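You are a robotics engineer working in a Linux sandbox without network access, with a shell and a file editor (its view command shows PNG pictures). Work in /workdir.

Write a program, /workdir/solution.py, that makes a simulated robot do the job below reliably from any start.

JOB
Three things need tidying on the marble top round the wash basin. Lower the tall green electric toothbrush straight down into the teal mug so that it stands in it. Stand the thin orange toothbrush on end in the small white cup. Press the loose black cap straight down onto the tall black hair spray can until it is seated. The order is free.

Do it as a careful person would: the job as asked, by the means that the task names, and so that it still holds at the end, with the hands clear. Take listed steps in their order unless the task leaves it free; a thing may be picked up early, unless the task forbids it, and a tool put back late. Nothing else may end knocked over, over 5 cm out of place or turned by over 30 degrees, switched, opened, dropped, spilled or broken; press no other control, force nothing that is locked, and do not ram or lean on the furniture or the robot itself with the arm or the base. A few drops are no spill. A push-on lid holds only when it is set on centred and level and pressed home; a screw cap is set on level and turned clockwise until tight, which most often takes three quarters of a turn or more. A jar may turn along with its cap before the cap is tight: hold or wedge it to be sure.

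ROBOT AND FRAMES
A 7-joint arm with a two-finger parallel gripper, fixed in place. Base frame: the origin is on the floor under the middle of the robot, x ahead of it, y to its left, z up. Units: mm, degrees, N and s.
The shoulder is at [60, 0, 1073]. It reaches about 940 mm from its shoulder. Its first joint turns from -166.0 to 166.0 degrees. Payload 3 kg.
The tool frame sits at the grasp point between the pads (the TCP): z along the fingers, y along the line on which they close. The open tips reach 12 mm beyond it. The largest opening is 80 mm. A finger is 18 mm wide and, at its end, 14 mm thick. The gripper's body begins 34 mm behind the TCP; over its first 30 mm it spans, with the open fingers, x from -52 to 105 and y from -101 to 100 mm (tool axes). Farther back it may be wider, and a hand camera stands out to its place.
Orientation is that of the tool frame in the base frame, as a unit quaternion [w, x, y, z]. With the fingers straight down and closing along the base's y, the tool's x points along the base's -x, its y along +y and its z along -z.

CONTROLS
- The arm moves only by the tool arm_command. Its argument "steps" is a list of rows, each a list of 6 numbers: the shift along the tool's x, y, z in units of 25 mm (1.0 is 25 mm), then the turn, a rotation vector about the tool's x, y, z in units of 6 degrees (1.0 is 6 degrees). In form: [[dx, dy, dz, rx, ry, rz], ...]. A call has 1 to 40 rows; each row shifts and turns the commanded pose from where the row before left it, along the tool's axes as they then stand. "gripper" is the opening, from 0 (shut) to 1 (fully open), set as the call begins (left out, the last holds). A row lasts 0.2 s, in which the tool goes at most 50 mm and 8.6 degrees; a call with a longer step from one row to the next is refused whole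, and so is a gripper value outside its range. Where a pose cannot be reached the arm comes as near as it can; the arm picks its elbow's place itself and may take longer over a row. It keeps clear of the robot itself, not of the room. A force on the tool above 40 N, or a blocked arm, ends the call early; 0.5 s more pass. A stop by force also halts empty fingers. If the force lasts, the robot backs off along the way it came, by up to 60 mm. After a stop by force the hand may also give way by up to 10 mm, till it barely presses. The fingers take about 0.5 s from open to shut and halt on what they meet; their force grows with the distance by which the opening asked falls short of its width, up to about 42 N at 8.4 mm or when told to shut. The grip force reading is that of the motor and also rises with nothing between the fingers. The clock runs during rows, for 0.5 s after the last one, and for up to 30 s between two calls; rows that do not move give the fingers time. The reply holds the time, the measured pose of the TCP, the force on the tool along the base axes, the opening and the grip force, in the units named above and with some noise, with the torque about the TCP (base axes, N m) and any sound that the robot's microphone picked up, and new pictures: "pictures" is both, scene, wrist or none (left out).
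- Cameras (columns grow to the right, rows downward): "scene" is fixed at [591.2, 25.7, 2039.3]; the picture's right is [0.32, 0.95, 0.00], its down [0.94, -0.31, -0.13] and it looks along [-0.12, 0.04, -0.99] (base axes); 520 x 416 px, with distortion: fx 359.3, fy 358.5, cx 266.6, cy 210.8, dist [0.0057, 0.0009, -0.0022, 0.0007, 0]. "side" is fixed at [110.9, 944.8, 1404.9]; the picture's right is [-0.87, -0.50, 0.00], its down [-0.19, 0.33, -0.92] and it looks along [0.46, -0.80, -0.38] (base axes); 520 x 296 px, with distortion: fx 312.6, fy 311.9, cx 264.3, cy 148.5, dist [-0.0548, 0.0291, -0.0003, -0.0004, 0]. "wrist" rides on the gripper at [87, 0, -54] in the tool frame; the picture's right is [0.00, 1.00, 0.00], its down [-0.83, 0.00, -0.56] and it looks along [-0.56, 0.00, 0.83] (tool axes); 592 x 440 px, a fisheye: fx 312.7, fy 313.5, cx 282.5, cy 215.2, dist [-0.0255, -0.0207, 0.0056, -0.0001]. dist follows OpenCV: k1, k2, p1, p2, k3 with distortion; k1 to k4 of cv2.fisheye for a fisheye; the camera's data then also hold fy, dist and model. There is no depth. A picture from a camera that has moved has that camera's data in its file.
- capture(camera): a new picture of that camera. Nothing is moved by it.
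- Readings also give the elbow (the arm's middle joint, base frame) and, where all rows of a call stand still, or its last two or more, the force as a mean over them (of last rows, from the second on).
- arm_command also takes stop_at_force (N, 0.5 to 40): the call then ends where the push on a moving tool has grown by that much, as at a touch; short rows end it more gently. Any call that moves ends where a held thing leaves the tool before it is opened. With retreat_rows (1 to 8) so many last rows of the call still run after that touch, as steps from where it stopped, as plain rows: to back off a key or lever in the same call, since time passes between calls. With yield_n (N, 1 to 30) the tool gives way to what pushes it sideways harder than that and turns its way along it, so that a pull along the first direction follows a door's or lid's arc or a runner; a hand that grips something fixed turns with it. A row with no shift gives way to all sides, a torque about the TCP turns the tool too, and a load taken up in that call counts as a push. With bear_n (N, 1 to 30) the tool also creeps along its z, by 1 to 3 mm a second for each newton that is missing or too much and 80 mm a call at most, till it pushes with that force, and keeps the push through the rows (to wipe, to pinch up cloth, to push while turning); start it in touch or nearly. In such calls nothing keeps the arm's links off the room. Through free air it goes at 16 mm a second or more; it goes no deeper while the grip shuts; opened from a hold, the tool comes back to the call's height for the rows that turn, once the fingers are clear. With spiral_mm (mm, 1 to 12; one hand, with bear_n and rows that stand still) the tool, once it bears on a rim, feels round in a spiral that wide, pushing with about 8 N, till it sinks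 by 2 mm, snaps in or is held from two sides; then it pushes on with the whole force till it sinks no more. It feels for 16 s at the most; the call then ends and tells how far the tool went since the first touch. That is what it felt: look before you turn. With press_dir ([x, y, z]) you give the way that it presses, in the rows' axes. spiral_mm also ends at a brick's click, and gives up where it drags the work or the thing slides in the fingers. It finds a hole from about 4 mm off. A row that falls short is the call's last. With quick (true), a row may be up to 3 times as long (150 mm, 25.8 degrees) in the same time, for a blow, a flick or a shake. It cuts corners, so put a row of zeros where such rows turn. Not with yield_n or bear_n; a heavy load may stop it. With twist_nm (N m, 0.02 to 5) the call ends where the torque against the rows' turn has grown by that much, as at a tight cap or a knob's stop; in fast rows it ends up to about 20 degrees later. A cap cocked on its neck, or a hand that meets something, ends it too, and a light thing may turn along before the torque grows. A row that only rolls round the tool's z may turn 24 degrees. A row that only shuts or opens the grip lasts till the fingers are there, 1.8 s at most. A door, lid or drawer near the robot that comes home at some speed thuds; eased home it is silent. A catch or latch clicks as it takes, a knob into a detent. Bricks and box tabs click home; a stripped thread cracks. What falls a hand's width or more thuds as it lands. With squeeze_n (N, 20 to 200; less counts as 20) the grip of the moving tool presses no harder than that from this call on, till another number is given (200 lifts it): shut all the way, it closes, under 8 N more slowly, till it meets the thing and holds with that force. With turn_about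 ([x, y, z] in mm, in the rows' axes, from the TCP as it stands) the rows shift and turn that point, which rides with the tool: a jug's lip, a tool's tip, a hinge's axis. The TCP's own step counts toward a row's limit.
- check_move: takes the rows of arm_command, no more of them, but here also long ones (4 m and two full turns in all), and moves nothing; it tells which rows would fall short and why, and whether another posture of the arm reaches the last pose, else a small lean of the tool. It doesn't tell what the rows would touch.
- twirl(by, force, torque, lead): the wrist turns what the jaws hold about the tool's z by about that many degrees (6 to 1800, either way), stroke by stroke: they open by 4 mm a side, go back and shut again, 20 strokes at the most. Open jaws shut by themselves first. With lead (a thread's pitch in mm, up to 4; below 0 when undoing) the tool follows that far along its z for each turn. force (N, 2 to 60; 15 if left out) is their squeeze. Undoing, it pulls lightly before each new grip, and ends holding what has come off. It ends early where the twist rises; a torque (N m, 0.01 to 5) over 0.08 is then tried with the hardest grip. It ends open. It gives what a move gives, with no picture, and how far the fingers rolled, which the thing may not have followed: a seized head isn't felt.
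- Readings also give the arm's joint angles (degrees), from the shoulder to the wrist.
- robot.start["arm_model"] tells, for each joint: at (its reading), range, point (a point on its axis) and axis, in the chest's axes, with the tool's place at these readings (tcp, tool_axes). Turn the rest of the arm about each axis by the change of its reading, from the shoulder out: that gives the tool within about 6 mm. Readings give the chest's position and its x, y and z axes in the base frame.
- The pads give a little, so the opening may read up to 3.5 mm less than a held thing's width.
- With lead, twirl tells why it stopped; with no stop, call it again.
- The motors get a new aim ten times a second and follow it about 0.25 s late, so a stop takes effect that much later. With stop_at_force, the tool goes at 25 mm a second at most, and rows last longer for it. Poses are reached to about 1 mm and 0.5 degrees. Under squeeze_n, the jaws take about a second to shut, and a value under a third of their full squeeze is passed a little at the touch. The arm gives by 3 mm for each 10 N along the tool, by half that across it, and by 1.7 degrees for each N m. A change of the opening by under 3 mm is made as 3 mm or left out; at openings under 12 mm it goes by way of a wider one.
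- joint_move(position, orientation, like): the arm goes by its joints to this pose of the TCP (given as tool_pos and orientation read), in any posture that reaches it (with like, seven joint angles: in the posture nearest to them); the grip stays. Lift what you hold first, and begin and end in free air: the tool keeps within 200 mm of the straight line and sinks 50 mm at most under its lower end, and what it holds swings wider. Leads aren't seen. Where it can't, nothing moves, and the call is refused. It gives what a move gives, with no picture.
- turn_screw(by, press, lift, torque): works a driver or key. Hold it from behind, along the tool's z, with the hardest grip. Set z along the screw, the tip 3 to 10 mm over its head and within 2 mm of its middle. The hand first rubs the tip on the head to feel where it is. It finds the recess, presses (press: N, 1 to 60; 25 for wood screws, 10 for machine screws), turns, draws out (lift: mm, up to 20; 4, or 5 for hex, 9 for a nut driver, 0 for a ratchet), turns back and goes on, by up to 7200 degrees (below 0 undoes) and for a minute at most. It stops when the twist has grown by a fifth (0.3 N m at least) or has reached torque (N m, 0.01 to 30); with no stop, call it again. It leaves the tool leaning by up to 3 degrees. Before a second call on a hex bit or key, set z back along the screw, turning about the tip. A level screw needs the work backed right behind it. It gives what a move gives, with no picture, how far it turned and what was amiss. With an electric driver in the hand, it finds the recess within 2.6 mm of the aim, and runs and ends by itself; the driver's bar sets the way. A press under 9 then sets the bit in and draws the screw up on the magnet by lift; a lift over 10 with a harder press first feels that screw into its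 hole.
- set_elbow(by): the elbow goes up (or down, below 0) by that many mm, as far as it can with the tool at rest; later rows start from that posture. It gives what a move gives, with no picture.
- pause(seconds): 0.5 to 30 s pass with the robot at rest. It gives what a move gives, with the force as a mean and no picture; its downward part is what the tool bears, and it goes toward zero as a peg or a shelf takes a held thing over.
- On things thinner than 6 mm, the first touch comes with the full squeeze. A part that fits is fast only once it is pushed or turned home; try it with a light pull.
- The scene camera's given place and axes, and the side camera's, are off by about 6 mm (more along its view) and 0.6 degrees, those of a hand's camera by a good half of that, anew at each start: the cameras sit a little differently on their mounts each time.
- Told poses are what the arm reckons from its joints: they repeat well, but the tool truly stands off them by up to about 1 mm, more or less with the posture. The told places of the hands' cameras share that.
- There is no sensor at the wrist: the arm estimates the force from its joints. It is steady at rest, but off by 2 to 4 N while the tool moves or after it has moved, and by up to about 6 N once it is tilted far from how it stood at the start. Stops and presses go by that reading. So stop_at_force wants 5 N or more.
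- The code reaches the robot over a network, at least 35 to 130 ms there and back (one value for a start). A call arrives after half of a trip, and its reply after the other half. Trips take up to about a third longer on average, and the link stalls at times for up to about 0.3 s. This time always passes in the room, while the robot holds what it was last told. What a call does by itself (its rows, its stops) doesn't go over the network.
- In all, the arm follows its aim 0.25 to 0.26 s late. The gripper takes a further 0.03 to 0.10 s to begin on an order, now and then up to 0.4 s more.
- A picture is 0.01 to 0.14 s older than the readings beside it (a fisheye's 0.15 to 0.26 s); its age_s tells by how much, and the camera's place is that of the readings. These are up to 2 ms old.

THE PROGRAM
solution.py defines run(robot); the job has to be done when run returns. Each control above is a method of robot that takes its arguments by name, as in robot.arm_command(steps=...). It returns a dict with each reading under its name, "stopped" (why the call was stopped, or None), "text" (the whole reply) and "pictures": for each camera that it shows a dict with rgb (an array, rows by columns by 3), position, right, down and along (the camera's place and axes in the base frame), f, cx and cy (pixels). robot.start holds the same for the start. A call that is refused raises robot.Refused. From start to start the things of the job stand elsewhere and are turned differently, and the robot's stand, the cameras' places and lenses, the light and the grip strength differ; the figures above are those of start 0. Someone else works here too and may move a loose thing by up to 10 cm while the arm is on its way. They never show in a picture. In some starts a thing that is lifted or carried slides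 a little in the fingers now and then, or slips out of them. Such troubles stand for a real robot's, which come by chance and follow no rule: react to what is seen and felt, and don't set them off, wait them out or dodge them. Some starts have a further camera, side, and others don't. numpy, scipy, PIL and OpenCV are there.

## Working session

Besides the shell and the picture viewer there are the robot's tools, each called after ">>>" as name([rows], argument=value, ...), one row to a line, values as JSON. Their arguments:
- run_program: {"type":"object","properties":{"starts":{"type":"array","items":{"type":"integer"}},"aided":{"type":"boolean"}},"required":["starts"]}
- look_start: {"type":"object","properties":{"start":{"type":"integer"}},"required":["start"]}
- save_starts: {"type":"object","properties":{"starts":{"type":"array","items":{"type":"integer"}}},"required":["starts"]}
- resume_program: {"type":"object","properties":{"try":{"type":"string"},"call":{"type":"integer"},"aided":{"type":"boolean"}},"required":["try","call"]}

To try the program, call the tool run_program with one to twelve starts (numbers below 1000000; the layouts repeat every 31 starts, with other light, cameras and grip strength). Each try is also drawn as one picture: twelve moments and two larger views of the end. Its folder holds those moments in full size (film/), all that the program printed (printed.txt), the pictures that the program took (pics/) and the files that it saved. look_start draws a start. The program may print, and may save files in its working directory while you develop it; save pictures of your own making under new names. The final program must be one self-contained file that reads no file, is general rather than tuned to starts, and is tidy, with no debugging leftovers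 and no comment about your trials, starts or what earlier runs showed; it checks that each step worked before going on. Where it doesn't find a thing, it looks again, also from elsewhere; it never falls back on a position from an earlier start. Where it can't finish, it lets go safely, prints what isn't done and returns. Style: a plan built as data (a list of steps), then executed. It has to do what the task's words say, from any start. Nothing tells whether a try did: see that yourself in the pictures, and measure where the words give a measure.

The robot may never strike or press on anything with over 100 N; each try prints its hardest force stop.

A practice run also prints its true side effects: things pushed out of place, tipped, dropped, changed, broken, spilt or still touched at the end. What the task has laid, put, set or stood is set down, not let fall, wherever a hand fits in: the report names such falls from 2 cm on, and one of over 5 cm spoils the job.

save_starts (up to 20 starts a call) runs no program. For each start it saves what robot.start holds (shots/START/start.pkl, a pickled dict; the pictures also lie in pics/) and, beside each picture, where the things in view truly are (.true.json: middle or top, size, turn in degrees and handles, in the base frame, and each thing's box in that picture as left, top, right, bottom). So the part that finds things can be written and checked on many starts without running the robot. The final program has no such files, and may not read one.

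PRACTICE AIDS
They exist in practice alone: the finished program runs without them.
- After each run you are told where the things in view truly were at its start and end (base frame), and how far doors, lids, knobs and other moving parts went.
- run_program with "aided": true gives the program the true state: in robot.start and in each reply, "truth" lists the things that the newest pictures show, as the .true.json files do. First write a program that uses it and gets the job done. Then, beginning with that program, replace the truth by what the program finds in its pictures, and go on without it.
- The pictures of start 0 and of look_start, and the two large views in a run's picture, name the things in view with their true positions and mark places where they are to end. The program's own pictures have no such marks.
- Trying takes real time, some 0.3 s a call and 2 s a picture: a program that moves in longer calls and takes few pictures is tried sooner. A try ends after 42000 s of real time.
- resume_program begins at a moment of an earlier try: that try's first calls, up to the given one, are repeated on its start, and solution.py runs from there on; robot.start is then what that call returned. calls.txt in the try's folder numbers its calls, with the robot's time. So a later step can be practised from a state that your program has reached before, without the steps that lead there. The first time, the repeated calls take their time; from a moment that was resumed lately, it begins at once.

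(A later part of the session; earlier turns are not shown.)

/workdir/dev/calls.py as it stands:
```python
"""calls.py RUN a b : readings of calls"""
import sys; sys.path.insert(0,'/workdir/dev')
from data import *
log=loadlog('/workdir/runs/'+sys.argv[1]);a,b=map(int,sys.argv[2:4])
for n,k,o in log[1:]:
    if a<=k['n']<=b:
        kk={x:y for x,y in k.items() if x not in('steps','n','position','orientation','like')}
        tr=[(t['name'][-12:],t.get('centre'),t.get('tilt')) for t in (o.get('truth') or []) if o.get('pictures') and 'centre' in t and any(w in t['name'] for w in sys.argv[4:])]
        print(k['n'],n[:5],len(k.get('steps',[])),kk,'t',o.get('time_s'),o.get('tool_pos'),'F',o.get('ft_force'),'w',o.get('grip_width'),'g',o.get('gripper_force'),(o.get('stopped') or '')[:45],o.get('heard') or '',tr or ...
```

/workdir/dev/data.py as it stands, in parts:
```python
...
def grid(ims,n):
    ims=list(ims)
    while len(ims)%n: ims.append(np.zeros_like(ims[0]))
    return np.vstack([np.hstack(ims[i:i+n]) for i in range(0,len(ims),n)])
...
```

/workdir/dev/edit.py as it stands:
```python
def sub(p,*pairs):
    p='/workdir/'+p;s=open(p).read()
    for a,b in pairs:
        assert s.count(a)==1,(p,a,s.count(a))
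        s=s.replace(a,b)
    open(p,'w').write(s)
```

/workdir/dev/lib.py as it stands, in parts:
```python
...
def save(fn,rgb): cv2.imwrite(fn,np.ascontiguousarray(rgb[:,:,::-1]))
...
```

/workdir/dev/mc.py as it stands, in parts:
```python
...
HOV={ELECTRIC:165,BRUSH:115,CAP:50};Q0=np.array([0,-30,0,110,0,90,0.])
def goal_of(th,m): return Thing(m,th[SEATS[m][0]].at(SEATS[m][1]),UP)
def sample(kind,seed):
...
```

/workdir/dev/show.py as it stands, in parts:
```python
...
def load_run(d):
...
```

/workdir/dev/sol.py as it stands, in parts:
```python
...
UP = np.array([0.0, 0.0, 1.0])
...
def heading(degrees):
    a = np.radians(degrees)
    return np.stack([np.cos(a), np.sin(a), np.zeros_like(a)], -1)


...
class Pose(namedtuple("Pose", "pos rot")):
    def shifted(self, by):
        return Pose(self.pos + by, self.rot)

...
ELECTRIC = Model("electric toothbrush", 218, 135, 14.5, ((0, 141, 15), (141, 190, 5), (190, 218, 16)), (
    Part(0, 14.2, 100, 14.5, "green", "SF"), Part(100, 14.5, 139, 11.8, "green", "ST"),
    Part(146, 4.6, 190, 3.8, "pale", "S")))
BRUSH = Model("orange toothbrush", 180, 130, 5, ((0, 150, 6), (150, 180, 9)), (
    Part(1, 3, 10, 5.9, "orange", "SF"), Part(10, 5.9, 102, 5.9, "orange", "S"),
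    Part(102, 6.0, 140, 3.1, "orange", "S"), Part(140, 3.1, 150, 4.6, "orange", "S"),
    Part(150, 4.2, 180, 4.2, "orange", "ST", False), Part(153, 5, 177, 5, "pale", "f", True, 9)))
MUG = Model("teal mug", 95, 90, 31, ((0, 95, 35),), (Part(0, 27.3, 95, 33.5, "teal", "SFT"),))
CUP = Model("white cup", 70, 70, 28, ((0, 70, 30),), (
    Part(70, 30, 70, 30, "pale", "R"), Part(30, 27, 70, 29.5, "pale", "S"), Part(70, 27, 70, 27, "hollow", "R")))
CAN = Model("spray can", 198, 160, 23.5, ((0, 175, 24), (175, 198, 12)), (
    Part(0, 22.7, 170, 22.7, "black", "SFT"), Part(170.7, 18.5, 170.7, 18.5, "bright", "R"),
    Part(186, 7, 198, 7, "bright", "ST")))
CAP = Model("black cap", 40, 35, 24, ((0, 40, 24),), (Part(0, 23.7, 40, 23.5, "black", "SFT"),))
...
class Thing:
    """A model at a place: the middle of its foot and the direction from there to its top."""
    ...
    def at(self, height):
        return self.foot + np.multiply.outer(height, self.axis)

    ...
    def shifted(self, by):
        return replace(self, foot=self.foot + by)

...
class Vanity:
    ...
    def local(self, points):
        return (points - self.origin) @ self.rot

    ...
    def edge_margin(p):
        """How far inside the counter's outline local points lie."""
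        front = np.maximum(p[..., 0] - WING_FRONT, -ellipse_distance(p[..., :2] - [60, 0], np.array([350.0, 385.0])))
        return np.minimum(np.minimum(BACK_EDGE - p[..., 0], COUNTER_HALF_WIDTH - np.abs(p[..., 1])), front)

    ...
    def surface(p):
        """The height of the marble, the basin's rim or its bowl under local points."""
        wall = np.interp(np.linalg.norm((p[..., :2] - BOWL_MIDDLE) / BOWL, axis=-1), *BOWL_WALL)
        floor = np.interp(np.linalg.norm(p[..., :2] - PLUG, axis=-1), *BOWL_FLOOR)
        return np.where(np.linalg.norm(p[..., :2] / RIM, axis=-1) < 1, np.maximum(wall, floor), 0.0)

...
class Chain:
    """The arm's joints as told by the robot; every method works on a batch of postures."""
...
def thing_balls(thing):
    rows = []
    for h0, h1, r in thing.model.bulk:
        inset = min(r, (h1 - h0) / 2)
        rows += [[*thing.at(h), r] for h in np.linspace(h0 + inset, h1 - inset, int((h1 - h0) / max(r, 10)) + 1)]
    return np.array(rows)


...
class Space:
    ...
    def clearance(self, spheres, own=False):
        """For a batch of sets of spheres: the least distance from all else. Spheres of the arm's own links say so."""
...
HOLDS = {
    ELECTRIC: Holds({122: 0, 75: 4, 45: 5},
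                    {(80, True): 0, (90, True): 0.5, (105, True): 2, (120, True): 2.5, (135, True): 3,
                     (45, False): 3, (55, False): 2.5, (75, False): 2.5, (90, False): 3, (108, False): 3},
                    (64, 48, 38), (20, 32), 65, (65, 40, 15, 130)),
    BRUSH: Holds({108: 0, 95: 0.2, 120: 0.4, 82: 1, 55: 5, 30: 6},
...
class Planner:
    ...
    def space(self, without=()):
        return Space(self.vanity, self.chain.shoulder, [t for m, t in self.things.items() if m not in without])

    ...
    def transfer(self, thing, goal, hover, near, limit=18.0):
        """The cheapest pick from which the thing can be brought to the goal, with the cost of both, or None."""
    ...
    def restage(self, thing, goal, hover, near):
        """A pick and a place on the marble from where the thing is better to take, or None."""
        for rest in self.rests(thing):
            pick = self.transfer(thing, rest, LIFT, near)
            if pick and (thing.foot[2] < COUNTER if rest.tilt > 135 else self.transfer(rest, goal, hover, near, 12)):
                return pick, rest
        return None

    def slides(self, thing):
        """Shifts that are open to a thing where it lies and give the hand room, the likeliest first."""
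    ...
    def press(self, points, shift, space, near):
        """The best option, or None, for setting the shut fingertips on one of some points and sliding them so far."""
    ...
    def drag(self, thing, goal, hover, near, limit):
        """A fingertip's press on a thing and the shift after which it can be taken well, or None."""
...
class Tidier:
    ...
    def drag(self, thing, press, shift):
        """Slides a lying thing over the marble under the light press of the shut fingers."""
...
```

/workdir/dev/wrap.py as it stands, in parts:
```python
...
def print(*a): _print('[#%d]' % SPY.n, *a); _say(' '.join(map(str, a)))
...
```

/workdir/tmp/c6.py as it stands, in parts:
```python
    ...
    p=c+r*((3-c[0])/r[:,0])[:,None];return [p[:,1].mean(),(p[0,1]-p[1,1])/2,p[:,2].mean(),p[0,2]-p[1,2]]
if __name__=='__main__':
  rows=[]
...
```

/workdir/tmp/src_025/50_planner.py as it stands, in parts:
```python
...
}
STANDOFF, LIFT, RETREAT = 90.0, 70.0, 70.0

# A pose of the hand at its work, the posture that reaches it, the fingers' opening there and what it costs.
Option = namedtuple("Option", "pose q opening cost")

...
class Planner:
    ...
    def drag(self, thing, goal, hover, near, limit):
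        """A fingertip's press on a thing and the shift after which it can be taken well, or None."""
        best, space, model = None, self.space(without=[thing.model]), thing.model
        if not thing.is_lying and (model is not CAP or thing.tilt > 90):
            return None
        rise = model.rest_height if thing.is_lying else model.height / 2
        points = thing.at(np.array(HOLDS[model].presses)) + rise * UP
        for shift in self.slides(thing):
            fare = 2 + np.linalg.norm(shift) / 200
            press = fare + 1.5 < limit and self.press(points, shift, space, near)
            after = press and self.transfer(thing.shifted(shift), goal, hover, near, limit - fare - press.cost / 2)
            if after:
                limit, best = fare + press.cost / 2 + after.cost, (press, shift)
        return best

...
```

```bash
cd /workdir && export OMP_NUM_THREADS=1 OPENBLAS_NUM_THREADS=1
for s in 34 38 39 37 42; do echo == $s; python3 dev/calls.py 025_start$s 26 38 | cut -c1-200; grep -E "^#(2[6-9]|3[0-8]) held" runs/025_start$s/trace.txt | cut -c1-170; done
```

```text
== 34
26 arm_c 8 {'stop_at_force': 8} t 57.4 [472.6, 616.2, 1001.0] F [0.1, -1.8, -0.6] w 64.1 g 0.0   
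27 arm_c 2 {'pictures': 'wrist'} t 58.3 [472.8, 616.0, 1001.1] F [0.1, -1.8, -0.6] w 64.1 g 0.0   
28 arm_c 5 {'gripper': 0.0, 'squeeze_n': 200} t 60.2 [472.8, 616.0, 1001.1] F [-0.3, -1.9, -0.6] w 25.9 g 42.1   
29 arm_c 2 {'pictures': 'wrist'} t 61.1 [472.8, 616.0, 1001.1] F [-0.3, -1.9, -0.6] w 25.9 g 41.8   
30 arm_c 10 {} t 63.7 [472.8, 615.4, 1071.1] F [0.5, -1.0, -2.9] w 25.9 g 42.1   
31 arm_c 2 {'pictures': 'wrist'} t 64.6 [472.8, 615.4, 1071.1] F [0.5, -0.9, -2.9] w 25.9 g 42.2   
32 joint 0 {} t 66.6 [522.8, 514.5, 1168.7] F [-0.3, -1.7, 3.8] w 0.0 g 31.1 the held thing left the tool; the commanded p thud 
33 arm_c 2 {'pictures': 'wrist'} t 67.6 [523.4, 516.7, 1162.2] F [-0.5, 0.1, -1.3] w 0.0 g 31.0  click, thud 
34 joint 0 {} t 68.5 [523.6, 516.9, 1166.8] F [0.2, 0.2, -1.6] w 0.0 g 30.7   
35 arm_c 5 {'gripper': 1.0} t 70.5 [523.6, 516.9, 1166.7] F [0.1, 0.2, -1.7] w 79.9 g 0.0   
36 joint 0 {} t 72.2 [492.7, 537.2, 1191.5] F [-1.4, -0.6, -0.6] w 79.9 g 0.1   
37 joint 0 {} t 73.8 [482.6, 499.0, 1173.4] F [1.1, -1.6, 1.3] w 79.9 g 0.0   
38 joint 0 {} t 75.5 [524.6, 405.1, 1180.0] F [0.4, -0.5, 1.0] w 79.9 g 0.0   
#31 held s=121.1 slant=79.9 w=25.9 lost=0.00/3404 toothbrush c=[ 473.2  614.2 1059. ] tilt=0 b=18 ERR=[1.2 0.2 0. ] truetilt=1
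== 38
26 arm_c 9 {'stop_at_force': 8} t 59.9 [783.3, -126.5, 1002.0] F [0.7, 0.2, -3.6] w 64.0 g 0.1   
27 arm_c 2 {'pictures': 'wrist'} t 60.9 [783.3, -126.4, 1002.0] F [0.5, 0.3, -3.5] w 64.0 g 0.0   
28 arm_c 5 {'gripper': 0.0, 'squeeze_n': 200} t 62.7 [783.3, -126.4, 1002.0] F [0.6, 0.5, -3.5] w 25.9 g 38.4   
29 arm_c 2 {'pictures': 'wrist'} t 63.7 [783.3, -126.4, 1002.0] F [0.8, 0.4, -3.4] w 25.9 g 37.7   
30 arm_c 10 {} t 66.3 [783.2, -126.9, 1072.1] F [-0.3, -0.1, -3.4] w 7.7 g 38.8   
31 arm_c 2 {'pictures': 'wrist'} t 67.2 [783.2, -126.8, 1072.0] F [-0.2, 0.0, -3.3] w 7.7 g 38.1   
32 arm_c 2 {'pictures': 'wrist'} t 68.2 [783.2, -126.8, 1072.0] F [0.0, -0.1, -3.3] w 7.3 g 38.4   
33 arm_c 10 {} t 70.6 [782.6, -126.5, 1137.1] F [0.1, 0.6, -1.3] w 0.0 g 29.0 stopped in row 10: the held thing left the to  
34 joint 0 {} t 71.5 [783.9, -126.5, 1137.5] F [0.2, 1.4, -1.6] w 0.0 g 28.2   
35 arm_c 12 {'stop_at_force': 6} t 74.4 [783.8, -126.9, 1086.6] F [0.3, -0.7, -1.7] w 0.0 g 29.0   
36 arm_c 37 {'stop_at_force': 6} t 82.4 [784.2, -128.4, 991.5] F [-0.4, -0.5, -0.8] w 0.0 g 29.0   
37 arm_c 5 {'gripper': 0.8} t 84.3 [784.2, -128.4, 991.6] F [-0.6, -0.6, -1.0] w 63.7 g 0.1   
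38 arm_c 10 {} t 86.9 [749.8, -68.5, 1002.9] F [-0.2, -1.5, -2.3] w 63.7 g 0.2   
#31 held s=122.0 slant=80.2 w=7.7 lost=0.06/4168 toothbrush c=[ 783.5 -127.3 1059. ] tilt=0 b=-102 ERR=[-1.5  2.7 34. ] truetilt=0
#32 held s=122.0 slant=80.2 w=7.3 lost=0.05/4168 toothbrush c=[ 783.5 -127.3 1059. ] tilt=0 b=-90 ERR=[-1.5  2.7 34. ] truetilt=0
== 39
26 arm_c 9 {'stop_at_force': 8} t 60.0 [561.3, 569.5, 1001.3] F [-3.4, -0.1, -5.1] w 64.0 g 0.1   
27 arm_c 2 {'pictures': 'wrist'} t 61.0 [561.4, 569.5, 1001.4] F [-3.5, 0.0, -5.0] w 64.0 g 0.1   
28 arm_c 5 {'gripper': 0.0, 'squeeze_n': 200} t 62.9 [562.3, 569.0, 1001.4] F [-3.3, 0.7, -4.7] w 26.0 g 39.4   
29 arm_c 2 {'pictures': 'wrist'} t 64.0 [562.3, 569.0, 1001.4] F [-3.2, 0.6, -4.8] w 26.0 g 40.7   
30 arm_c 10 {} t 66.6 [561.7, 569.4, 1072.3] F [-2.1, -0.4, -7.0] w 26.0 g 39.5   
31 arm_c 2 {'pictures': 'wrist'} t 67.6 [561.8, 569.3, 1072.1] F [-2.1, -0.4, -7.1] w 26.0 g 39.5   
32 joint 0 {} t 70.0 [562.5, 568.5, 1204.0] F [-2.2, 0.4, -6.1] w 0.0 g 28.8 the held thing left the tool; the commanded p thud 
33 arm_c 2 {'pictures': 'wrist'} t 71.0 [562.6, 568.3, 1203.5] F [-1.9, 0.1, -5.9] w 0.0 g 28.7   
34 arm_c 5 {'gripper': 1.0} t 73.1 [562.6, 568.3, 1203.5] F [-2.0, 0.1, -5.9] w 79.8 g 0.1   
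35 joint 0 {} t 75.0 [620.1, 437.3, 1186.7] F [-0.8, 2.7, -1.0] w 79.8 g 0.0   
36 joint 0 {} t 76.8 [577.6, 404.6, 1179.8] F [0.4, -0.5, -0.5] w 79.8 g 0.0   
37 arm_c 2 {'pictures': 'wrist'} t 77.8 [577.8, 404.5, 1179.7] F [0.3, -0.4, -0.5] w 79.8 g 0.0   
38 joint 0 {} t 79.7 [587.9, 385.8, 1200.5] F [0.0, 0.1, -1.0] w 79.8 g 0.1   
#31 held s=121.4 slant=79.4 w=26.0 lost=0.03/4511 toothbrush c=[ 561.3  569.2 1059.7] tilt=0 b=90 ERR=[ 0.3  0.2 -0.3] truetilt=1
== 37
26 arm_c 2 {'pictures': 'wrist'} t 57.7 [487.8, 550.7, 1002.7] F [1.7, -0.6, -0.8] w 64.0 g 0.1   
27 arm_c 5 {'gripper': 0.0, 'squeeze_n': 200} t 59.6 [487.8, 550.6, 1002.7] F [1.8, -0.6, -0.9] w 25.8 g 39.4   
28 arm_c 2 {'pictures': 'wrist'} t 60.5 [487.8, 550.6, 1002.7] F [1.7, -0.7, -0.8] w 25.8 g 39.3   
29 arm_c 10 {} t 63.1 [487.6, 549.5, 1072.4] F [0.6, 0.3, -0.6] w 7.8 g 39.0   
30 arm_c 2 {'pictures': 'wrist'} t 64.0 [487.7, 549.6, 1072.4] F [0.7, 0.4, -0.6] w 7.8 g 39.4   
31 arm_c 2 {'pictures': 'wrist'} t 65.0 [487.7, 549.5, 1072.4] F [0.6, 0.4, -0.6] w 7.8 g 38.9   
32 arm_c 10 {} t 67.5 [487.6, 549.7, 1137.4] F [1.1, 0.2, -1.1] w 7.8 g 38.5   
33 joint 0 {} t 68.4 [487.0, 550.9, 1137.1] F [0.5, -0.1, -1.1] w 7.8 g 38.5   
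34 arm_c 12 {'stop_at_force': 6} t 71.3 [487.3, 550.9, 1087.0] F [0.9, 1.8, -1.2] w 7.8 g 39.0   
35 arm_c 37 {'stop_at_force': 6} t 76.6 [487.1, 551.6, 1031.8] F [1.9, 0.4, -0.5] w 7.8 g 39.0 stopped in row 24: the force on the tool chan  
36 arm_c 5 {'gripper': 0.8} t 78.5 [487.1, 551.6, 1031.8] F [1.8, 0.4, -0.7] w 63.8 g 0.0   
37 arm_c 10 {} t 81.0 [508.7, 485.4, 1043.5] F [-0.5, 0.9, -0.1] w 63.8 g 0.0   
38 joint 0 {} t 82.3 [508.0, 485.5, 1166.2] F [0.6, -1.5, 1.4] w 63.8 g 0.1   
#30 held s=122.7 slant=80.0 w=7.8 lost=0.07/3692 toothbrush c=[ 487.7  549.6 1058.7] tilt=0 b=109 ERR=[ 0.7 -1.4 28.7] truetilt=0
#31 held s=122.7 slant=80.0 w=7.8 lost=0.08/3692 toothbrush c=[ 487.7  549.5 1058.7] tilt=0 b=15 ERR=[-0.3 -1.5 28.7] truetilt=0
== 42
26 arm_c 2 {'pictures': 'wrist'} t 57.1 [448.6, 639.3, 1002.3] F [2.1, 1.3, -0.1] w 64.0 g 0.1   
27 arm_c 5 {'gripper': 0.0, 'squeeze_n': 200} t 59.2 [448.8, 639.6, 1002.3] F [2.1, 0.8, -0.1] w 26.2 g 19.8   
28 arm_c 2 {'pictures': 'wrist'} t 60.2 [448.8, 639.6, 1002.3] F [2.1, 0.8, -0.1] w 26.2 g 20.2   
29 arm_c 10 {} t 62.8 [449.1, 639.2, 1072.6] F [1.3, 0.7, -1.8] w 24.3 g 20.5   
30 arm_c 2 {'pictures': 'wrist'} t 63.8 [449.1, 639.2, 1072.5] F [1.3, 0.7, -1.8] w 24.3 g 19.9   
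31 arm_c 2 {'pictures': 'wrist'} t 64.8 [449.1, 639.2, 1072.5] F [1.3, 0.7, -1.8] w 24.3 g 20.2   
32 arm_c 10 {} t 67.4 [449.6, 639.2, 1138.0] F [0.9, 1.2, -0.8] w 24.3 g 20.1   
33 joint 0 {} t 68.3 [448.6, 639.9, 1136.5] F [1.4, 1.4, -1.1] w 24.3 g 19.9   
34 arm_c 11 {'stop_at_force': 6} t 71.1 [448.2, 640.3, 1087.0] F [1.5, 1.7, -1.9] w 24.2 g 20.1   
35 arm_c 37 {'stop_at_force': 6} t 77.0 [447.4, 641.5, 1023.5] F [1.4, 1.0, 0.7] w 23.8 g 19.6 stopped in row 27: the force on the tool chan  
36 arm_c 5 {'gripper': 0.8} t 78.8 [447.4, 641.5, 1023.6] F [1.6, 1.2, 0.5] w 63.8 g 0.0   
37 arm_c 10 {} t 81.4 [481.8, 580.7, 1035.2] F [1.3, 2.8, -0.6] w 63.8 g 0.0   
38 joint 0 {} t 83.3 [481.7, 581.0, 1165.1] F [0.8, 1.0, -1.2] w 63.8 g 0.1   
#30 held s=122.3 slant=80.0 w=24.3 lost=0.17/4035 toothbrush c=[ 449.1  639.4 1059.2] tilt=0 b=-150 ERR=[ 1.1  1.4 16.2] truetilt=1
#31 held s=122.3 slant=80.0 w=24.3 lost=0.17/4035 toothbrush c=[ 449.1  639.4 1059.2] tilt=0 b=-150 ERR=[ 1.1  1.4 16.2] truetilt=1
```

```bash
cd /workdir && export OMP_NUM_THREADS=1 OPENBLAS_NUM_THREADS=1 && python3 dev/show.py -r 025_start38 28-45 025_start34 28-40
```

```text
025_start38 [29, 31, 32, 44]
025_start34 [29, 31, 33, 39]
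```

```bash
cd /workdir && export OMP_NUM_THREADS=1 OPENBLAS_NUM_THREADS=1 && cat > dev/holds.py <<'E'
"""every hold episode: what, how it ended, how far the thing slid (from truth)"""
import sys,glob,re,pickle,collections,numpy as np
TN={'electric':'electric toothbrush','brush':'toothbrush','cap':'hair spray can cap'}
from scipy.spatial.transform import Rotation as R
tot=collections.Counter()
for d in sorted(sum((glob.glob(f'/workdir/runs/{p}*_start*') for p in sys.argv[1:]),[])):
    try: log=pickle.load(open(d+'/log.pkl','rb'))
    except Exception: continue
    ep=None
    for n,k,o in log[1:]:
        if 'grip_width' not in o: continue
        w=o['grip_width']
        if ep is None and k.get('gripper')==0 and k.get('squeeze_n') and w>3:
            ep=dict(what='cap' if w>33 else 'electric' if w>20 else 'brush',n=k['n'],w=w,z0=o['tool_pos'][2],t0=o['time_s'],rel=[],ev=[],p=np.array(o['tool_pos']));tot[ep['what']]+=1;continue
        if ep is None: continue
        if k.get('gripper',0)>0 or w<3:
            if w<3: ep['ev'].append('OUT #%d %s z+%.0f..%.0f t+%.0f'%(k['n'],n[:5],ep['p'][2]-ep['z0'],o['tool_pos'][2]-ep['z0'],o['time_s']-ep['t0']));tot[ep['what']+' out']+=1
            if ep['ev']: print(d.split('/')[-1],ep['what'],'#%d w%.0f'%(ep['n'],ep['w']),'; '.join(ep['ev']))
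            ep=None;continue
        for t in (o.get('truth') or []) if o.get('pictures') else []:
            if t['name']==TN[ep['what']] and 'centre' in t:
                rel=R.from_quat(o['orientation'],scalar_first=True).inv().apply(np.array(t['centre'])-o['tool_pos'])
                if ep['rel'] and np.linalg.norm(rel-ep['rel'][-1])>4: ep['ev'].append('slid %s #%d z+%.0f w%.0f'%((rel-ep['rel'][-1]).round(),k['n'],o['tool_pos'][2]-ep['z0'],w));tot[ep['what']+' slid']+=1
                ep['rel'].append(rel)
        ep['p']=np.array(o['tool_pos'])
print(sorted(tot.items()))
E
python3 dev/holds.py 012 013 014 017 021 023 024 025; echo; python3 dev/holds.py 022 | grep -v "brush"
```

```text
013_start11 electric #27 w26 slid [-41.  -0.  10.] #30 z+70 w8
014_start16 electric #27 w26 slid [-5.  0.  1.] #33 z+154 w25
014_start8 brush #95 w12 OUT #104 arm_c z+219..217 t+15
017_start19 electric #27 w26 slid [-28.  -1.   4.] #30 z+70 w8
017_start19 cap #166 w42 OUT #171 arm_c z+124..124 t+7
017_start22 brush #109 w12 OUT #118 arm_c z+216..213 t+15
017_start23 electric #29 w26 slid [-64.   0.   9.] #32 z+70 w7
021_start19 cap #155 w44 OUT #158 arm_c z+71..71 t+4
021_start25 electric #28 w26 OUT #32 joint z+71..162 t+7
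024_start27 brush #99 w12 slid [-4. -1.  3.] #107 z+218 w12
024_start35 brush #102 w12 slid [-0.  0.  4.] #111 z+216 w12
025_start31 cap #101 w40 slid [ 2. -0.  4.] #107 z+225 w41
025_start34 electric #28 w26 OUT #32 joint z+70..168 t+6
025_start37 electric #27 w26 slid [-28.  -1.   6.] #30 z+70 w8
025_start37 brush #94 w12 OUT #103 arm_c z+205..205 t+13
025_start38 electric #28 w26 slid [-33.  -0.   9.] #31 z+70 w8; OUT #33 arm_c z+70..135 t+8
025_start39 electric #28 w26 OUT #32 joint z+71..203 t+7
025_start42 electric #27 w26 slid [-16.  -1.   2.] #30 z+70 w24
025_start42 brush #124 w12 slid [1. 0. 7.] #127 z+70 w12
[('brush', 67), ('brush out', 3), ('brush slid', 3), ('cap', 54), ('cap out', 2), ('cap slid', 1), ('electric', 65), ('electric out', 4), ('electric slid', 7)]

022_start6 electric #27 w26 slid [-57.   1.   9.] #30 z+70 w7
022_start6 electric #60 w26 slid [-44.   0.   8.] #63 z+70 w8
```

```bash
cd /workdir && export OMP_NUM_THREADS=1 OPENBLAS_NUM_THREADS=1
python3 dev/show.py 025_start38 44-51 025_start34 39-50; grep -E "^#(4[4-9]|5[01]) " runs/025_start38/trace.txt | cut -c1-170
```

```text
025_start38 [44, 51]
025_start34 [39, 45, 49]
#51  search all score 0.90 toothbrush c=[ 759.2 -201.3  894.5] tilt=90 b=-75 ERR=[ 0.2 -0.3 -0.5] truetilt=90
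#51 transfer electric toothbrush None
#51 drag None
#51 restage None
```

View /workdir/tmp/a.png

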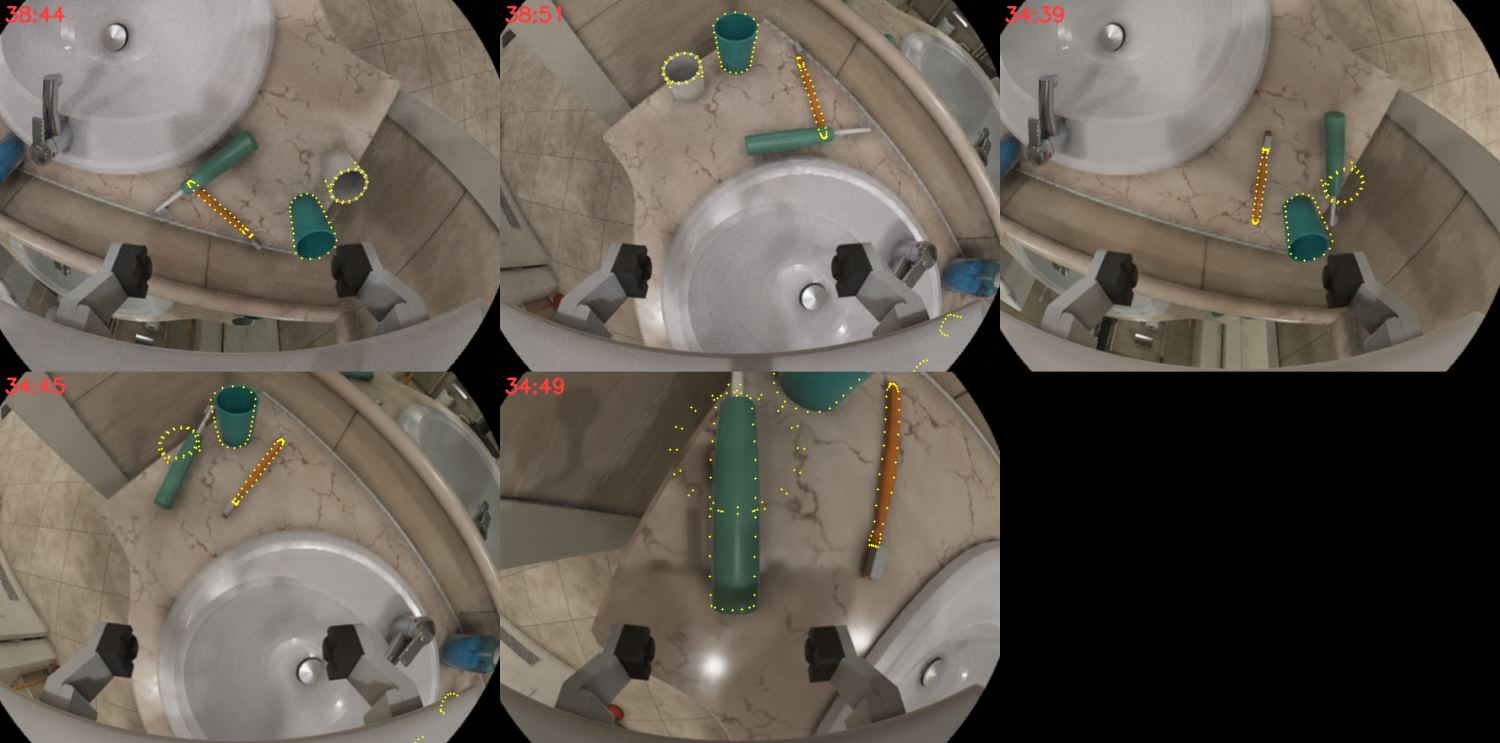

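```bash
cd /workdir && export OMP_NUM_THREADS=1 OPENBLAS_NUM_THREADS=1 && cat dev/mc.py; cat tmp/m1.py; cat > tmp/h1.py <<'E'
import sys,time; sys.path.insert(0,'/workdir/dev')
from show import *
log,V,van=load_run('025_start38');n=min(k for k in V if k>51);th=dict(V[n].things);print(n,[m.name for m in th])
e=Thing(ELECTRIC,np.array([759.2,-201.3,894.5])-109*heading(-75.),heading(-75.));th[ELECTRIC]=e
for stale in (1,0):
    if not stale: th[BRUSH]=th[BRUSH].shifted(14*heading(15.))
    P=Planner(Chain(log[0][2]),van,th);goal=Thing(ELECTRIC,th[MUG].at(4),UP);q=np.array(V[n].reply['joint angles'])
    print('local',van.local(e.foot),van.local(e.at(218)),'clear',P.space([ELECTRIC]).clearance(thing_balls(e)[None]))
    S=P.slides(e);print('slides',[round(s@e.axis) for s in S])
    for s in S:
        pr=P.press(e.at(np.array(HOLDS[ELECTRIC].presses))+14.5*UP,s,P.space([ELECTRIC]),q)
        tr=P.transfer(e.shifted(s),goal,165,q);rs=P.restage(e.shifted(s),goal,165,q)
        print(round(s@e.axis),pr and pr.cost,tr and tr.cost,rs and rs[0].cost)
E
python3 tmp/h1.py
```

```text
"""mc.py KIND N [seed]: planner coverage for random places. KIND: moved, brush, electric, cap (+ _basin)"""
import sys,time; sys.path.insert(0,'/workdir/dev')
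from data import *
import pickle,os
if os.path.exists('/workdir/tmp/layouts.pkl'): LAY=pickle.load(open('/workdir/tmp/layouts.pkl','rb'))
else:
    LAY={}
    for s in range(31):
        L=layout(s)
        if L and all(m in L[1] for m in NEEDED): LAY[s]=((*L[0].origin[:2],L[0].yaw),{m.name:(t.foot,t.axis) for m,t in L[1].items()})
    pickle.dump(LAY,open('/workdir/tmp/layouts.pkl','wb'))
BY={m.name:m for m in NEEDED+BYSTANDERS}
HOV={ELECTRIC:165,BRUSH:115,CAP:50};Q0=np.array([0,-30,0,110,0,90,0.])
def goal_of(th,m): return Thing(m,th[SEATS[m][0]].at(SEATS[m][1]),UP)
def sample(kind,seed):
    r=np.random.default_rng(seed);s=int(r.choice(list(LAY)));van=Vanity(*LAY[s][0]);th={BY[k]:Thing(BY[k],*v) for k,v in LAY[s][1].items()}
    m={'moved':BRUSH,'brush':BRUSH,'electric':ELECTRIC,'cap':CAP}[kind.split('_')[0]]
    if m is not ELECTRIC: th[ELECTRIC]=goal_of(th,ELECTRIC)
    if m is CAP: th[BRUSH]=goal_of(th,BRUSH)
    P=Planner(Chain(lib.start(s)),van,th);sp=P.space(without=[m]);old=th[m];H=m.height
    for _ in range(3000):
        a=heading(r.uniform(0,360));up=m is CAP and r.random()<.6
        if kind=='moved': a=old.axis;c=old.at(H/2)+heading(r.uniform(0,360))*r.uniform(45,100)
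        elif 'basin' in kind: c=van.world([17,0,0]+heading(r.uniform(0,360))*r.uniform(20+m.rest_height,120 if m is BRUSH else 55))
        else: c=old.at(H/2)+(goal_of(th,m).foot-old.at(H/2))*r.random()+heading(r.uniform(0,360))*r.uniform(0,130)
        rest=lambda p,h:np.append(p[:2],880+van.surface(van.local(p))+h)
        if up:
            f=rest(c,0);n=UP if 'basin' not in kind else unit(UP+.208*unit((van.world([17,0,0])-c)*[1,1,0]))
            t=Thing(m,f,n) if r.random()<.4 else Thing(m,f+H*n,-n)
        else:
            f,e=rest(c-a*H/2,m.rest_height),rest(c+a*H/2,m.rest_height);t=Thing(m,f,unit(e-f))
        line=t.at(np.linspace(0,H,15));loc=van.local(line);rad=np.interp(np.linspace(0,H,15),[0,m.core,m.core+8,H],[m.rest_height]*2+[5 if m is ELECTRIC else m.rest_height]*2)
        if 'basin' in kind:
            if not up and ((loc[:,2]-van.surface(loc)-rad).min()<-2 or abs(t.tilt-90)>15): continue
        elif van.marble_margin(loc[3:-3]).min()<(8 if m is not CAP else 15) or ellipse_distance(loc[:,:2],RIM).min()<m.rest_height: continue
        if sp.clearance(np.column_stack([line,rad])[None])[0]<-3: continue
        th[m]=t;return s,P,t,goal_of(th,m)
    return sample(kind,seed+100000)
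def desc(pick,th):
    h=th.seen_from(pick.pose)
    return f's{-h.foot@h.axis:.0f} t{angle_between(-h.axis,UP):.0f}{"A" if h.axis[0]>0 else "B"} w{pick.opening} c{pick.cost:.1f}'
def where(P,t): return f'{P.vanity.local(t.at(t.model.height/2)).round()} tilt{t.tilt:.0f} b{bearing(t.axis@P.vanity.rot):.0f}'
import sys; sys.path.insert(0,'/workdir/dev')
from mc import *
kind,n=sys.argv[1],int(sys.argv[2]);res=[];t0=time.time()
for k in range(n):
    s,P,t,g=sample(kind,k);H=HOV[t.model];o=P.transfer(t,g,H,Q0);r='direct' if o else 'none'
    if not o and t.tilt<135 and P.drag(t,g,H,Q0,21): r='drag'
    if r=='none' and P.restage(t,g,H,Q0): r='restage'
    res.append(r)
    if r=='none': print(k,s,where(P,t),flush=True)
print(kind,{r:res.count(r) for r in set(res)},f'{(time.time()-t0)/n:.1f}s each')
58 ['teal mug', 'white cup', 'orange toothbrush', 'spray can', 'black cap', 'soap dispenser', 'shower gel', 'shampoo', 'rose water']
local [ 81.28 293.72  14.5 ] [269.81 184.26  14.5 ] clear [-14.24]
slides [-221, -169, -117]
-221 0.15421366369713324 None 5.921687280100046
-169 0.15397895909545706 None 9.37774660877731
-117 0.1533316432077167 None 13.61228708646421
local [ 81.28 293.72  14.5 ] [269.81 184.26  14.5 ] clear [-6.04]
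slides [-221, -169]
-221 0.15421366369713324 None 5.921687280100046
-169 0.15397895909545706 None 9.37774660877731
```

```bash
cd /workdir && export OMP_NUM_THREADS=1 OPENBLAS_NUM_THREADS=1 && (python3 tmp/m1.py electric 60 > tmp/cov_e0.txt 2>&1 & python3 tmp/m1.py electric_basin 25 > tmp/cov_eb0.txt 2>&1; wait); cat tmp/cov_e0.txt tmp/cov_eb0.txt
```

```text
0 22 [ 89. 318.  14.] tilt90 b-31
2 22 [160. 378.  14.] tilt90 b-176
7 26 [133. 327.  14.] tilt90 b-175
15 26 [168. 317.  14.] tilt90 b-9
18 24 [146. 300.  14.] tilt90 b-21
19 15 [102. 383.  14.] tilt90 b159
34 1 [112. 336.  14.] tilt90 b-13
35 2 [257. 339.  14.] tilt90 b98
42 2 [136. 434.  14.] tilt90 b-17
45 24 [157. 325.  14.] tilt90 b-170
47 2 [146. 441.  14.] tilt90 b-12
Traceback (most recent call last):
  File "/workdir/tmp/m1.py", line 6, in <module>
    if not o and t.tilt<135 and P.drag(t,g,H,Q0,21): r='drag'
                                ~~~~~~^^^^^^^^^^^^^
  File "/workdir/dev/sol.py", line 1165, in drag
    for shift in self.slides(thing):
                 ~~~~~~~~~~~^^^^^^^
  File "/workdir/dev/sol.py", line 1134, in slides
    shifts = shifts[level & (space.clearance(moved) > least) & (space.headroom(moved) > lowest)]
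                             ~~~~~~~~~~~~~~~^^^^^^^
  File "/workdir/dev/sol.py", line 936, in clearance
    low, high = points.min((0, 1)) - 150, points.max((0, 1)) + 150
                ~~~~~~~~~~^^^^^^^^
ValueError: zero-size array to reduction operation minimum which has no identity
0 22 [ 51.   9. -91.] tilt94 b97
2 22 [ 32. -37. -78.] tilt105 b107
3 21 [ 32. -46. -90.] tilt100 b85
12 16 [ 58. -33. -80.] tilt100 b86
13 24 [ 32. -36. -82.] tilt103 b103
23 0 [ 42. -29. -74.] tilt102 b-125
electric_basin {'restage': 5, 'direct': 11, 'drag': 3, 'none': 6} 0.8s each
```

```bash
cd /workdir && export OMP_NUM_THREADS=1 OPENBLAS_NUM_THREADS=1 && python3 - <<'E'
import sys; sys.path.insert(0,'dev')
from edit import sub
sub('src/45_space.py',("low, high = points.min((0, 1)) - 150, points.max((0, 1)) + 150","low, high = points.min((0, 1), initial=1e6) - 150, points.max((0, 1), initial=-1e6) + 150"))
sub('src/50_planner.py',('''        """A fingertip's press on a thing and the shift after which it can be taken well, or None."""
''','''        """A fingertip's press on a thing and the shift after which it can be taken well, or at least moved, or None."""
'''),('''        for shift in self.slides(thing):
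            fare = 2 + np.linalg.norm(shift) / 200
            press = fare + 1.5 < limit and self.press(points, shift, space, near)
            after = press and self.transfer(thing.shifted(shift), goal, hover, near, limit - fare - press.cost / 2)
            if after:
                limit, best = fare + press.cost / 2 + after.cost, (press, shift)
        return best
''','''        for shift in self.slides(thing):
            fare = 2 + np.linalg.norm(shift) / 200
            press = fare + 1.5 < limit and self.press(points, shift, space, near)
            if press:
                fare += press.cost / 2
                after = self.transfer(thing.shifted(shift), goal, hover, near, limit - fare)
                if not after and limit > fare + DETOUR:
                    detour = self.restage(thing.shifted(shift), goal, hover, near)
                    after = detour and detour[0]._replace(cost=DETOUR + detour[0].cost / 4)
                if after and fare + after.cost < limit:
                    limit, best = fare + after.cost, (press, shift)
        return best
'''),('''STANDOFF, LIFT, RETREAT = 90.0, 70.0, 70.0
''','''STANDOFF, LIFT, RETREAT = 90.0, 70.0, 70.0
# What it costs to set a thing down and take it anew.
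DETOUR = 12.0
'''))
E
./build.sh dev; (python3 tmp/m1.py electric 60 > tmp/cov_e0.txt 2>&1 & python3 tmp/m1.py electric_basin 25 > tmp/cov_eb0.txt 2>&1; wait); cat tmp/cov_e0.txt tmp/cov_eb0.txt
```

```text
2 22 [160. 378.  14.] tilt90 b-176
7 26 [133. 327.  14.] tilt90 b-175
18 24 [146. 300.  14.] tilt90 b-21
19 15 [102. 383.  14.] tilt90 b159
34 1 [112. 336.  14.] tilt90 b-13
35 2 [257. 339.  14.] tilt90 b98
42 2 [136. 434.  14.] tilt90 b-17
45 24 [157. 325.  14.] tilt90 b-170
47 2 [146. 441.  14.] tilt90 b-12
53 20 [147. 333.  14.] tilt90 b-169
57 1 [224. 392.  14.] tilt90 b70
electric {'drag': 33, 'none': 11, 'direct': 15, 'restage': 1} 1.9s each
0 22 [ 51.   9. -91.] tilt94 b97
2 22 [ 32. -37. -78.] tilt105 b107
3 21 [ 32. -46. -90.] tilt100 b85
12 16 [ 58. -33. -80.] tilt100 b86
13 24 [ 32. -36. -82.] tilt103 b103
23 0 [ 42. -29. -74.] tilt102 b-125
electric_basin {'drag': 6, 'restage': 2, 'direct': 11, 'none': 6} 0.9s each
```

```bash
cd /workdir && export OMP_NUM_THREADS=1 OPENBLAS_NUM_THREADS=1 && cat > dev/top.py <<'E'
import sys; sys.path.insert(0,'/workdir/dev')
from mc import *
def top(P,label,side=1,k=0.75):
    x,y=np.meshgrid(np.arange(300,-250,-1/k),np.arange(500,0,-1/k) if side>0 else np.arange(0,-500,-1/k),indexing='ij');p=np.stack([x,y,0*x],-1);van=P.vanity
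    im=np.full(x.shape+(3,),60,np.uint8);im[van.edge_margin(p)>0]=(215,200,185);s=van.surface(p);im[s>5]=(255,255,255);im[s<0]=(170,180,200)
    for m,t in P.things.items():
        for h in np.linspace(0,m.height,40):
            r=[b[2] for b in m.bulk if b[0]<=h<=b[1]][0];c=van.local(t.at(h))
            col={ELECTRIC:(40,150,90),BRUSH:(240,130,20),MUG:(0,110,120),CUP:(150,150,150),CAP:(0,0,0),CAN:(90,0,90)}.get(m,(110,110,200))
            cv2.circle(im,(int(((500 if side>0 else 0)-c[1])*k),int((300-c[0])*k)),int(r*k),col,-1 if not t.is_lying or m is CAP else 1)
    cv2.putText(im,label,(5,im.shape[0]-8),0,.6,(255,60,60),2);return im
if __name__=='__main__':
    ims=[top(sample(sys.argv[1],int(k))[1],k,-1 if 'cap' in sys.argv[1] else 1) for k in sys.argv[2:]];save('/workdir/tmp/a.png',grid(ims,4))
E
python3 dev/top.py electric 2 7 18 19 34 35 42 45 47 53 57
```

```text
(no output)
```

View /workdir/tmp/a.png

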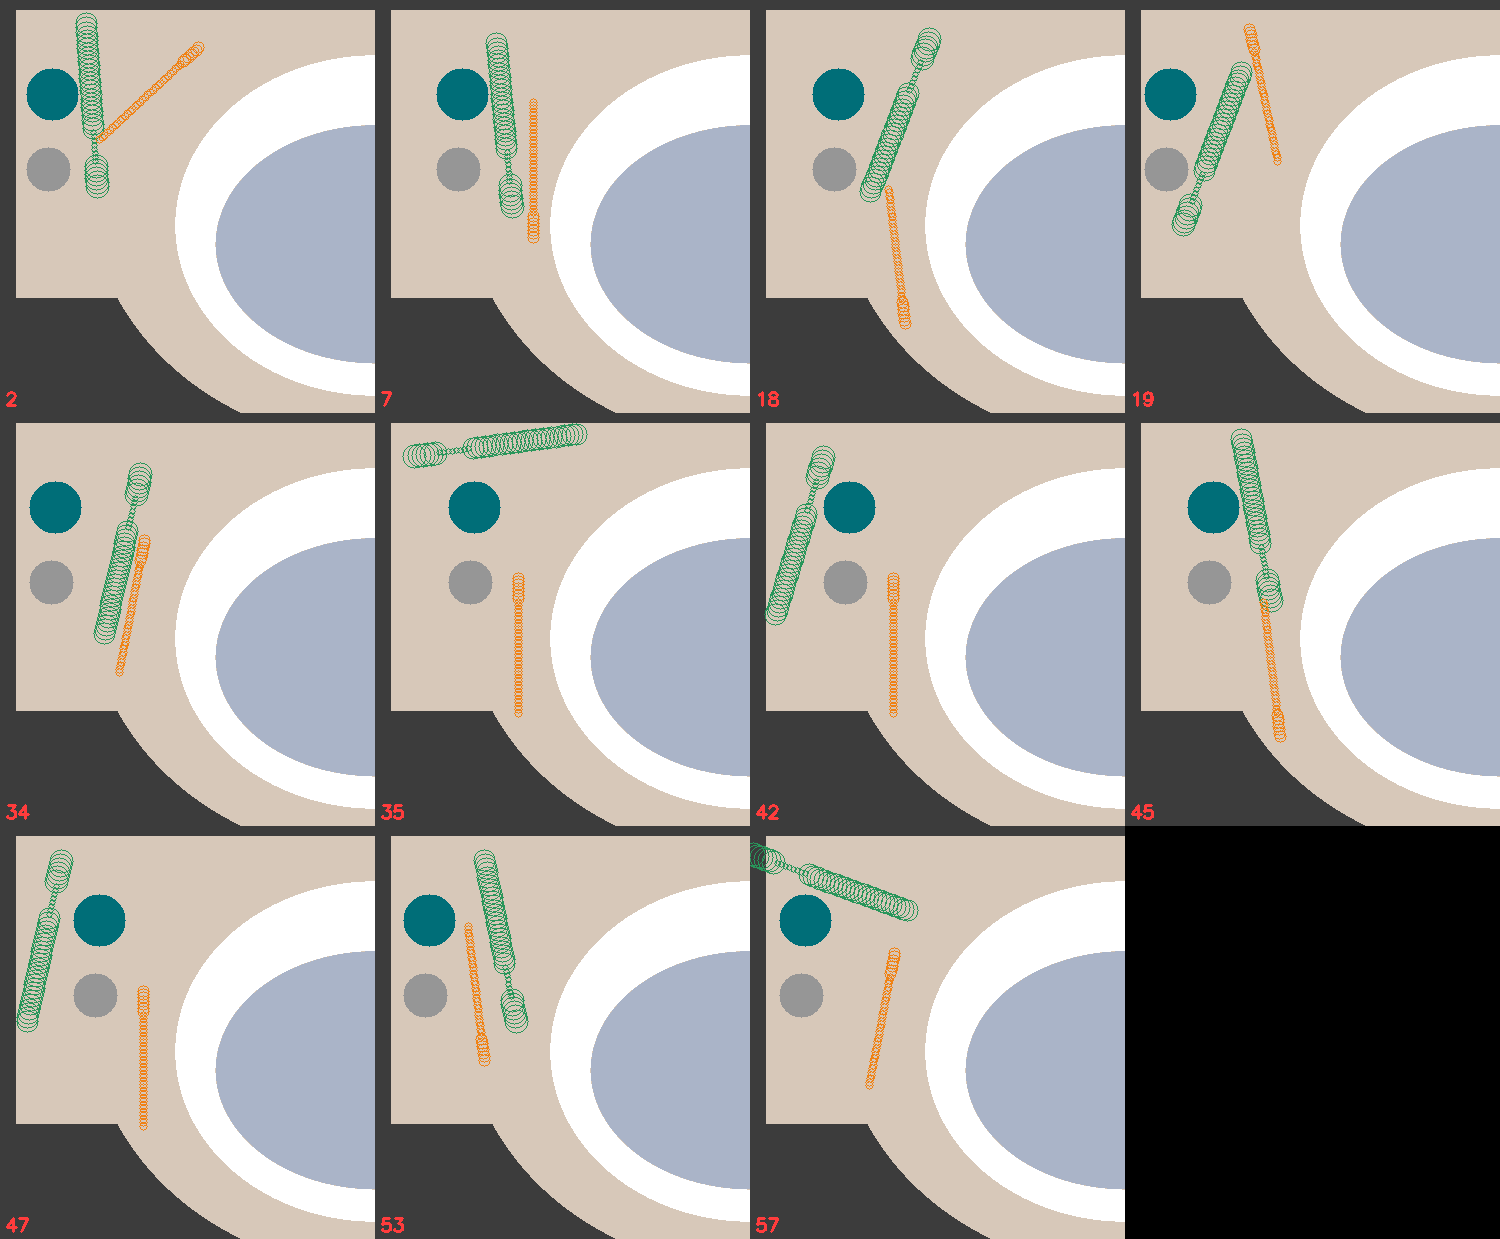

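```bash
cd /workdir && export OMP_NUM_THREADS=1 OPENBLAS_NUM_THREADS=1 && cat > tmp/m2.py <<'E'
import sys; sys.path.insert(0,'/workdir/dev')
from mc import *
def way(P,m):
    t=P.things[m];g=goal_of(P.things,m);H=HOV[m]
    return 'direct' if P.transfer(t,g,H,Q0) else 'restage' if P.restage(t,g,H,Q0) else 'drag' if P.drag(t,g,H,Q0,21) else None
for k in map(int,sys.argv[1:]):
    s,P,t,g=sample('electric',k);b=way(P,BRUSH);P.things[BRUSH]=goal_of(P.things,BRUSH);print(k,s,'brush',b,'then',way(P,ELECTRIC),flush=True)
E
python3 tmp/m2.py 2 7 18 19 34 35 42 45 47 53 57
```

```text
2 22 brush direct then drag
7 26 brush drag then drag
18 24 brush direct then drag
19 15 brush restage then None
34 1 brush restage then drag
35 2 brush direct then None
42 2 brush direct then None
45 24 brush direct then None
47 2 brush direct then None
53 20 brush drag then drag
57 1 brush restage then drag
```

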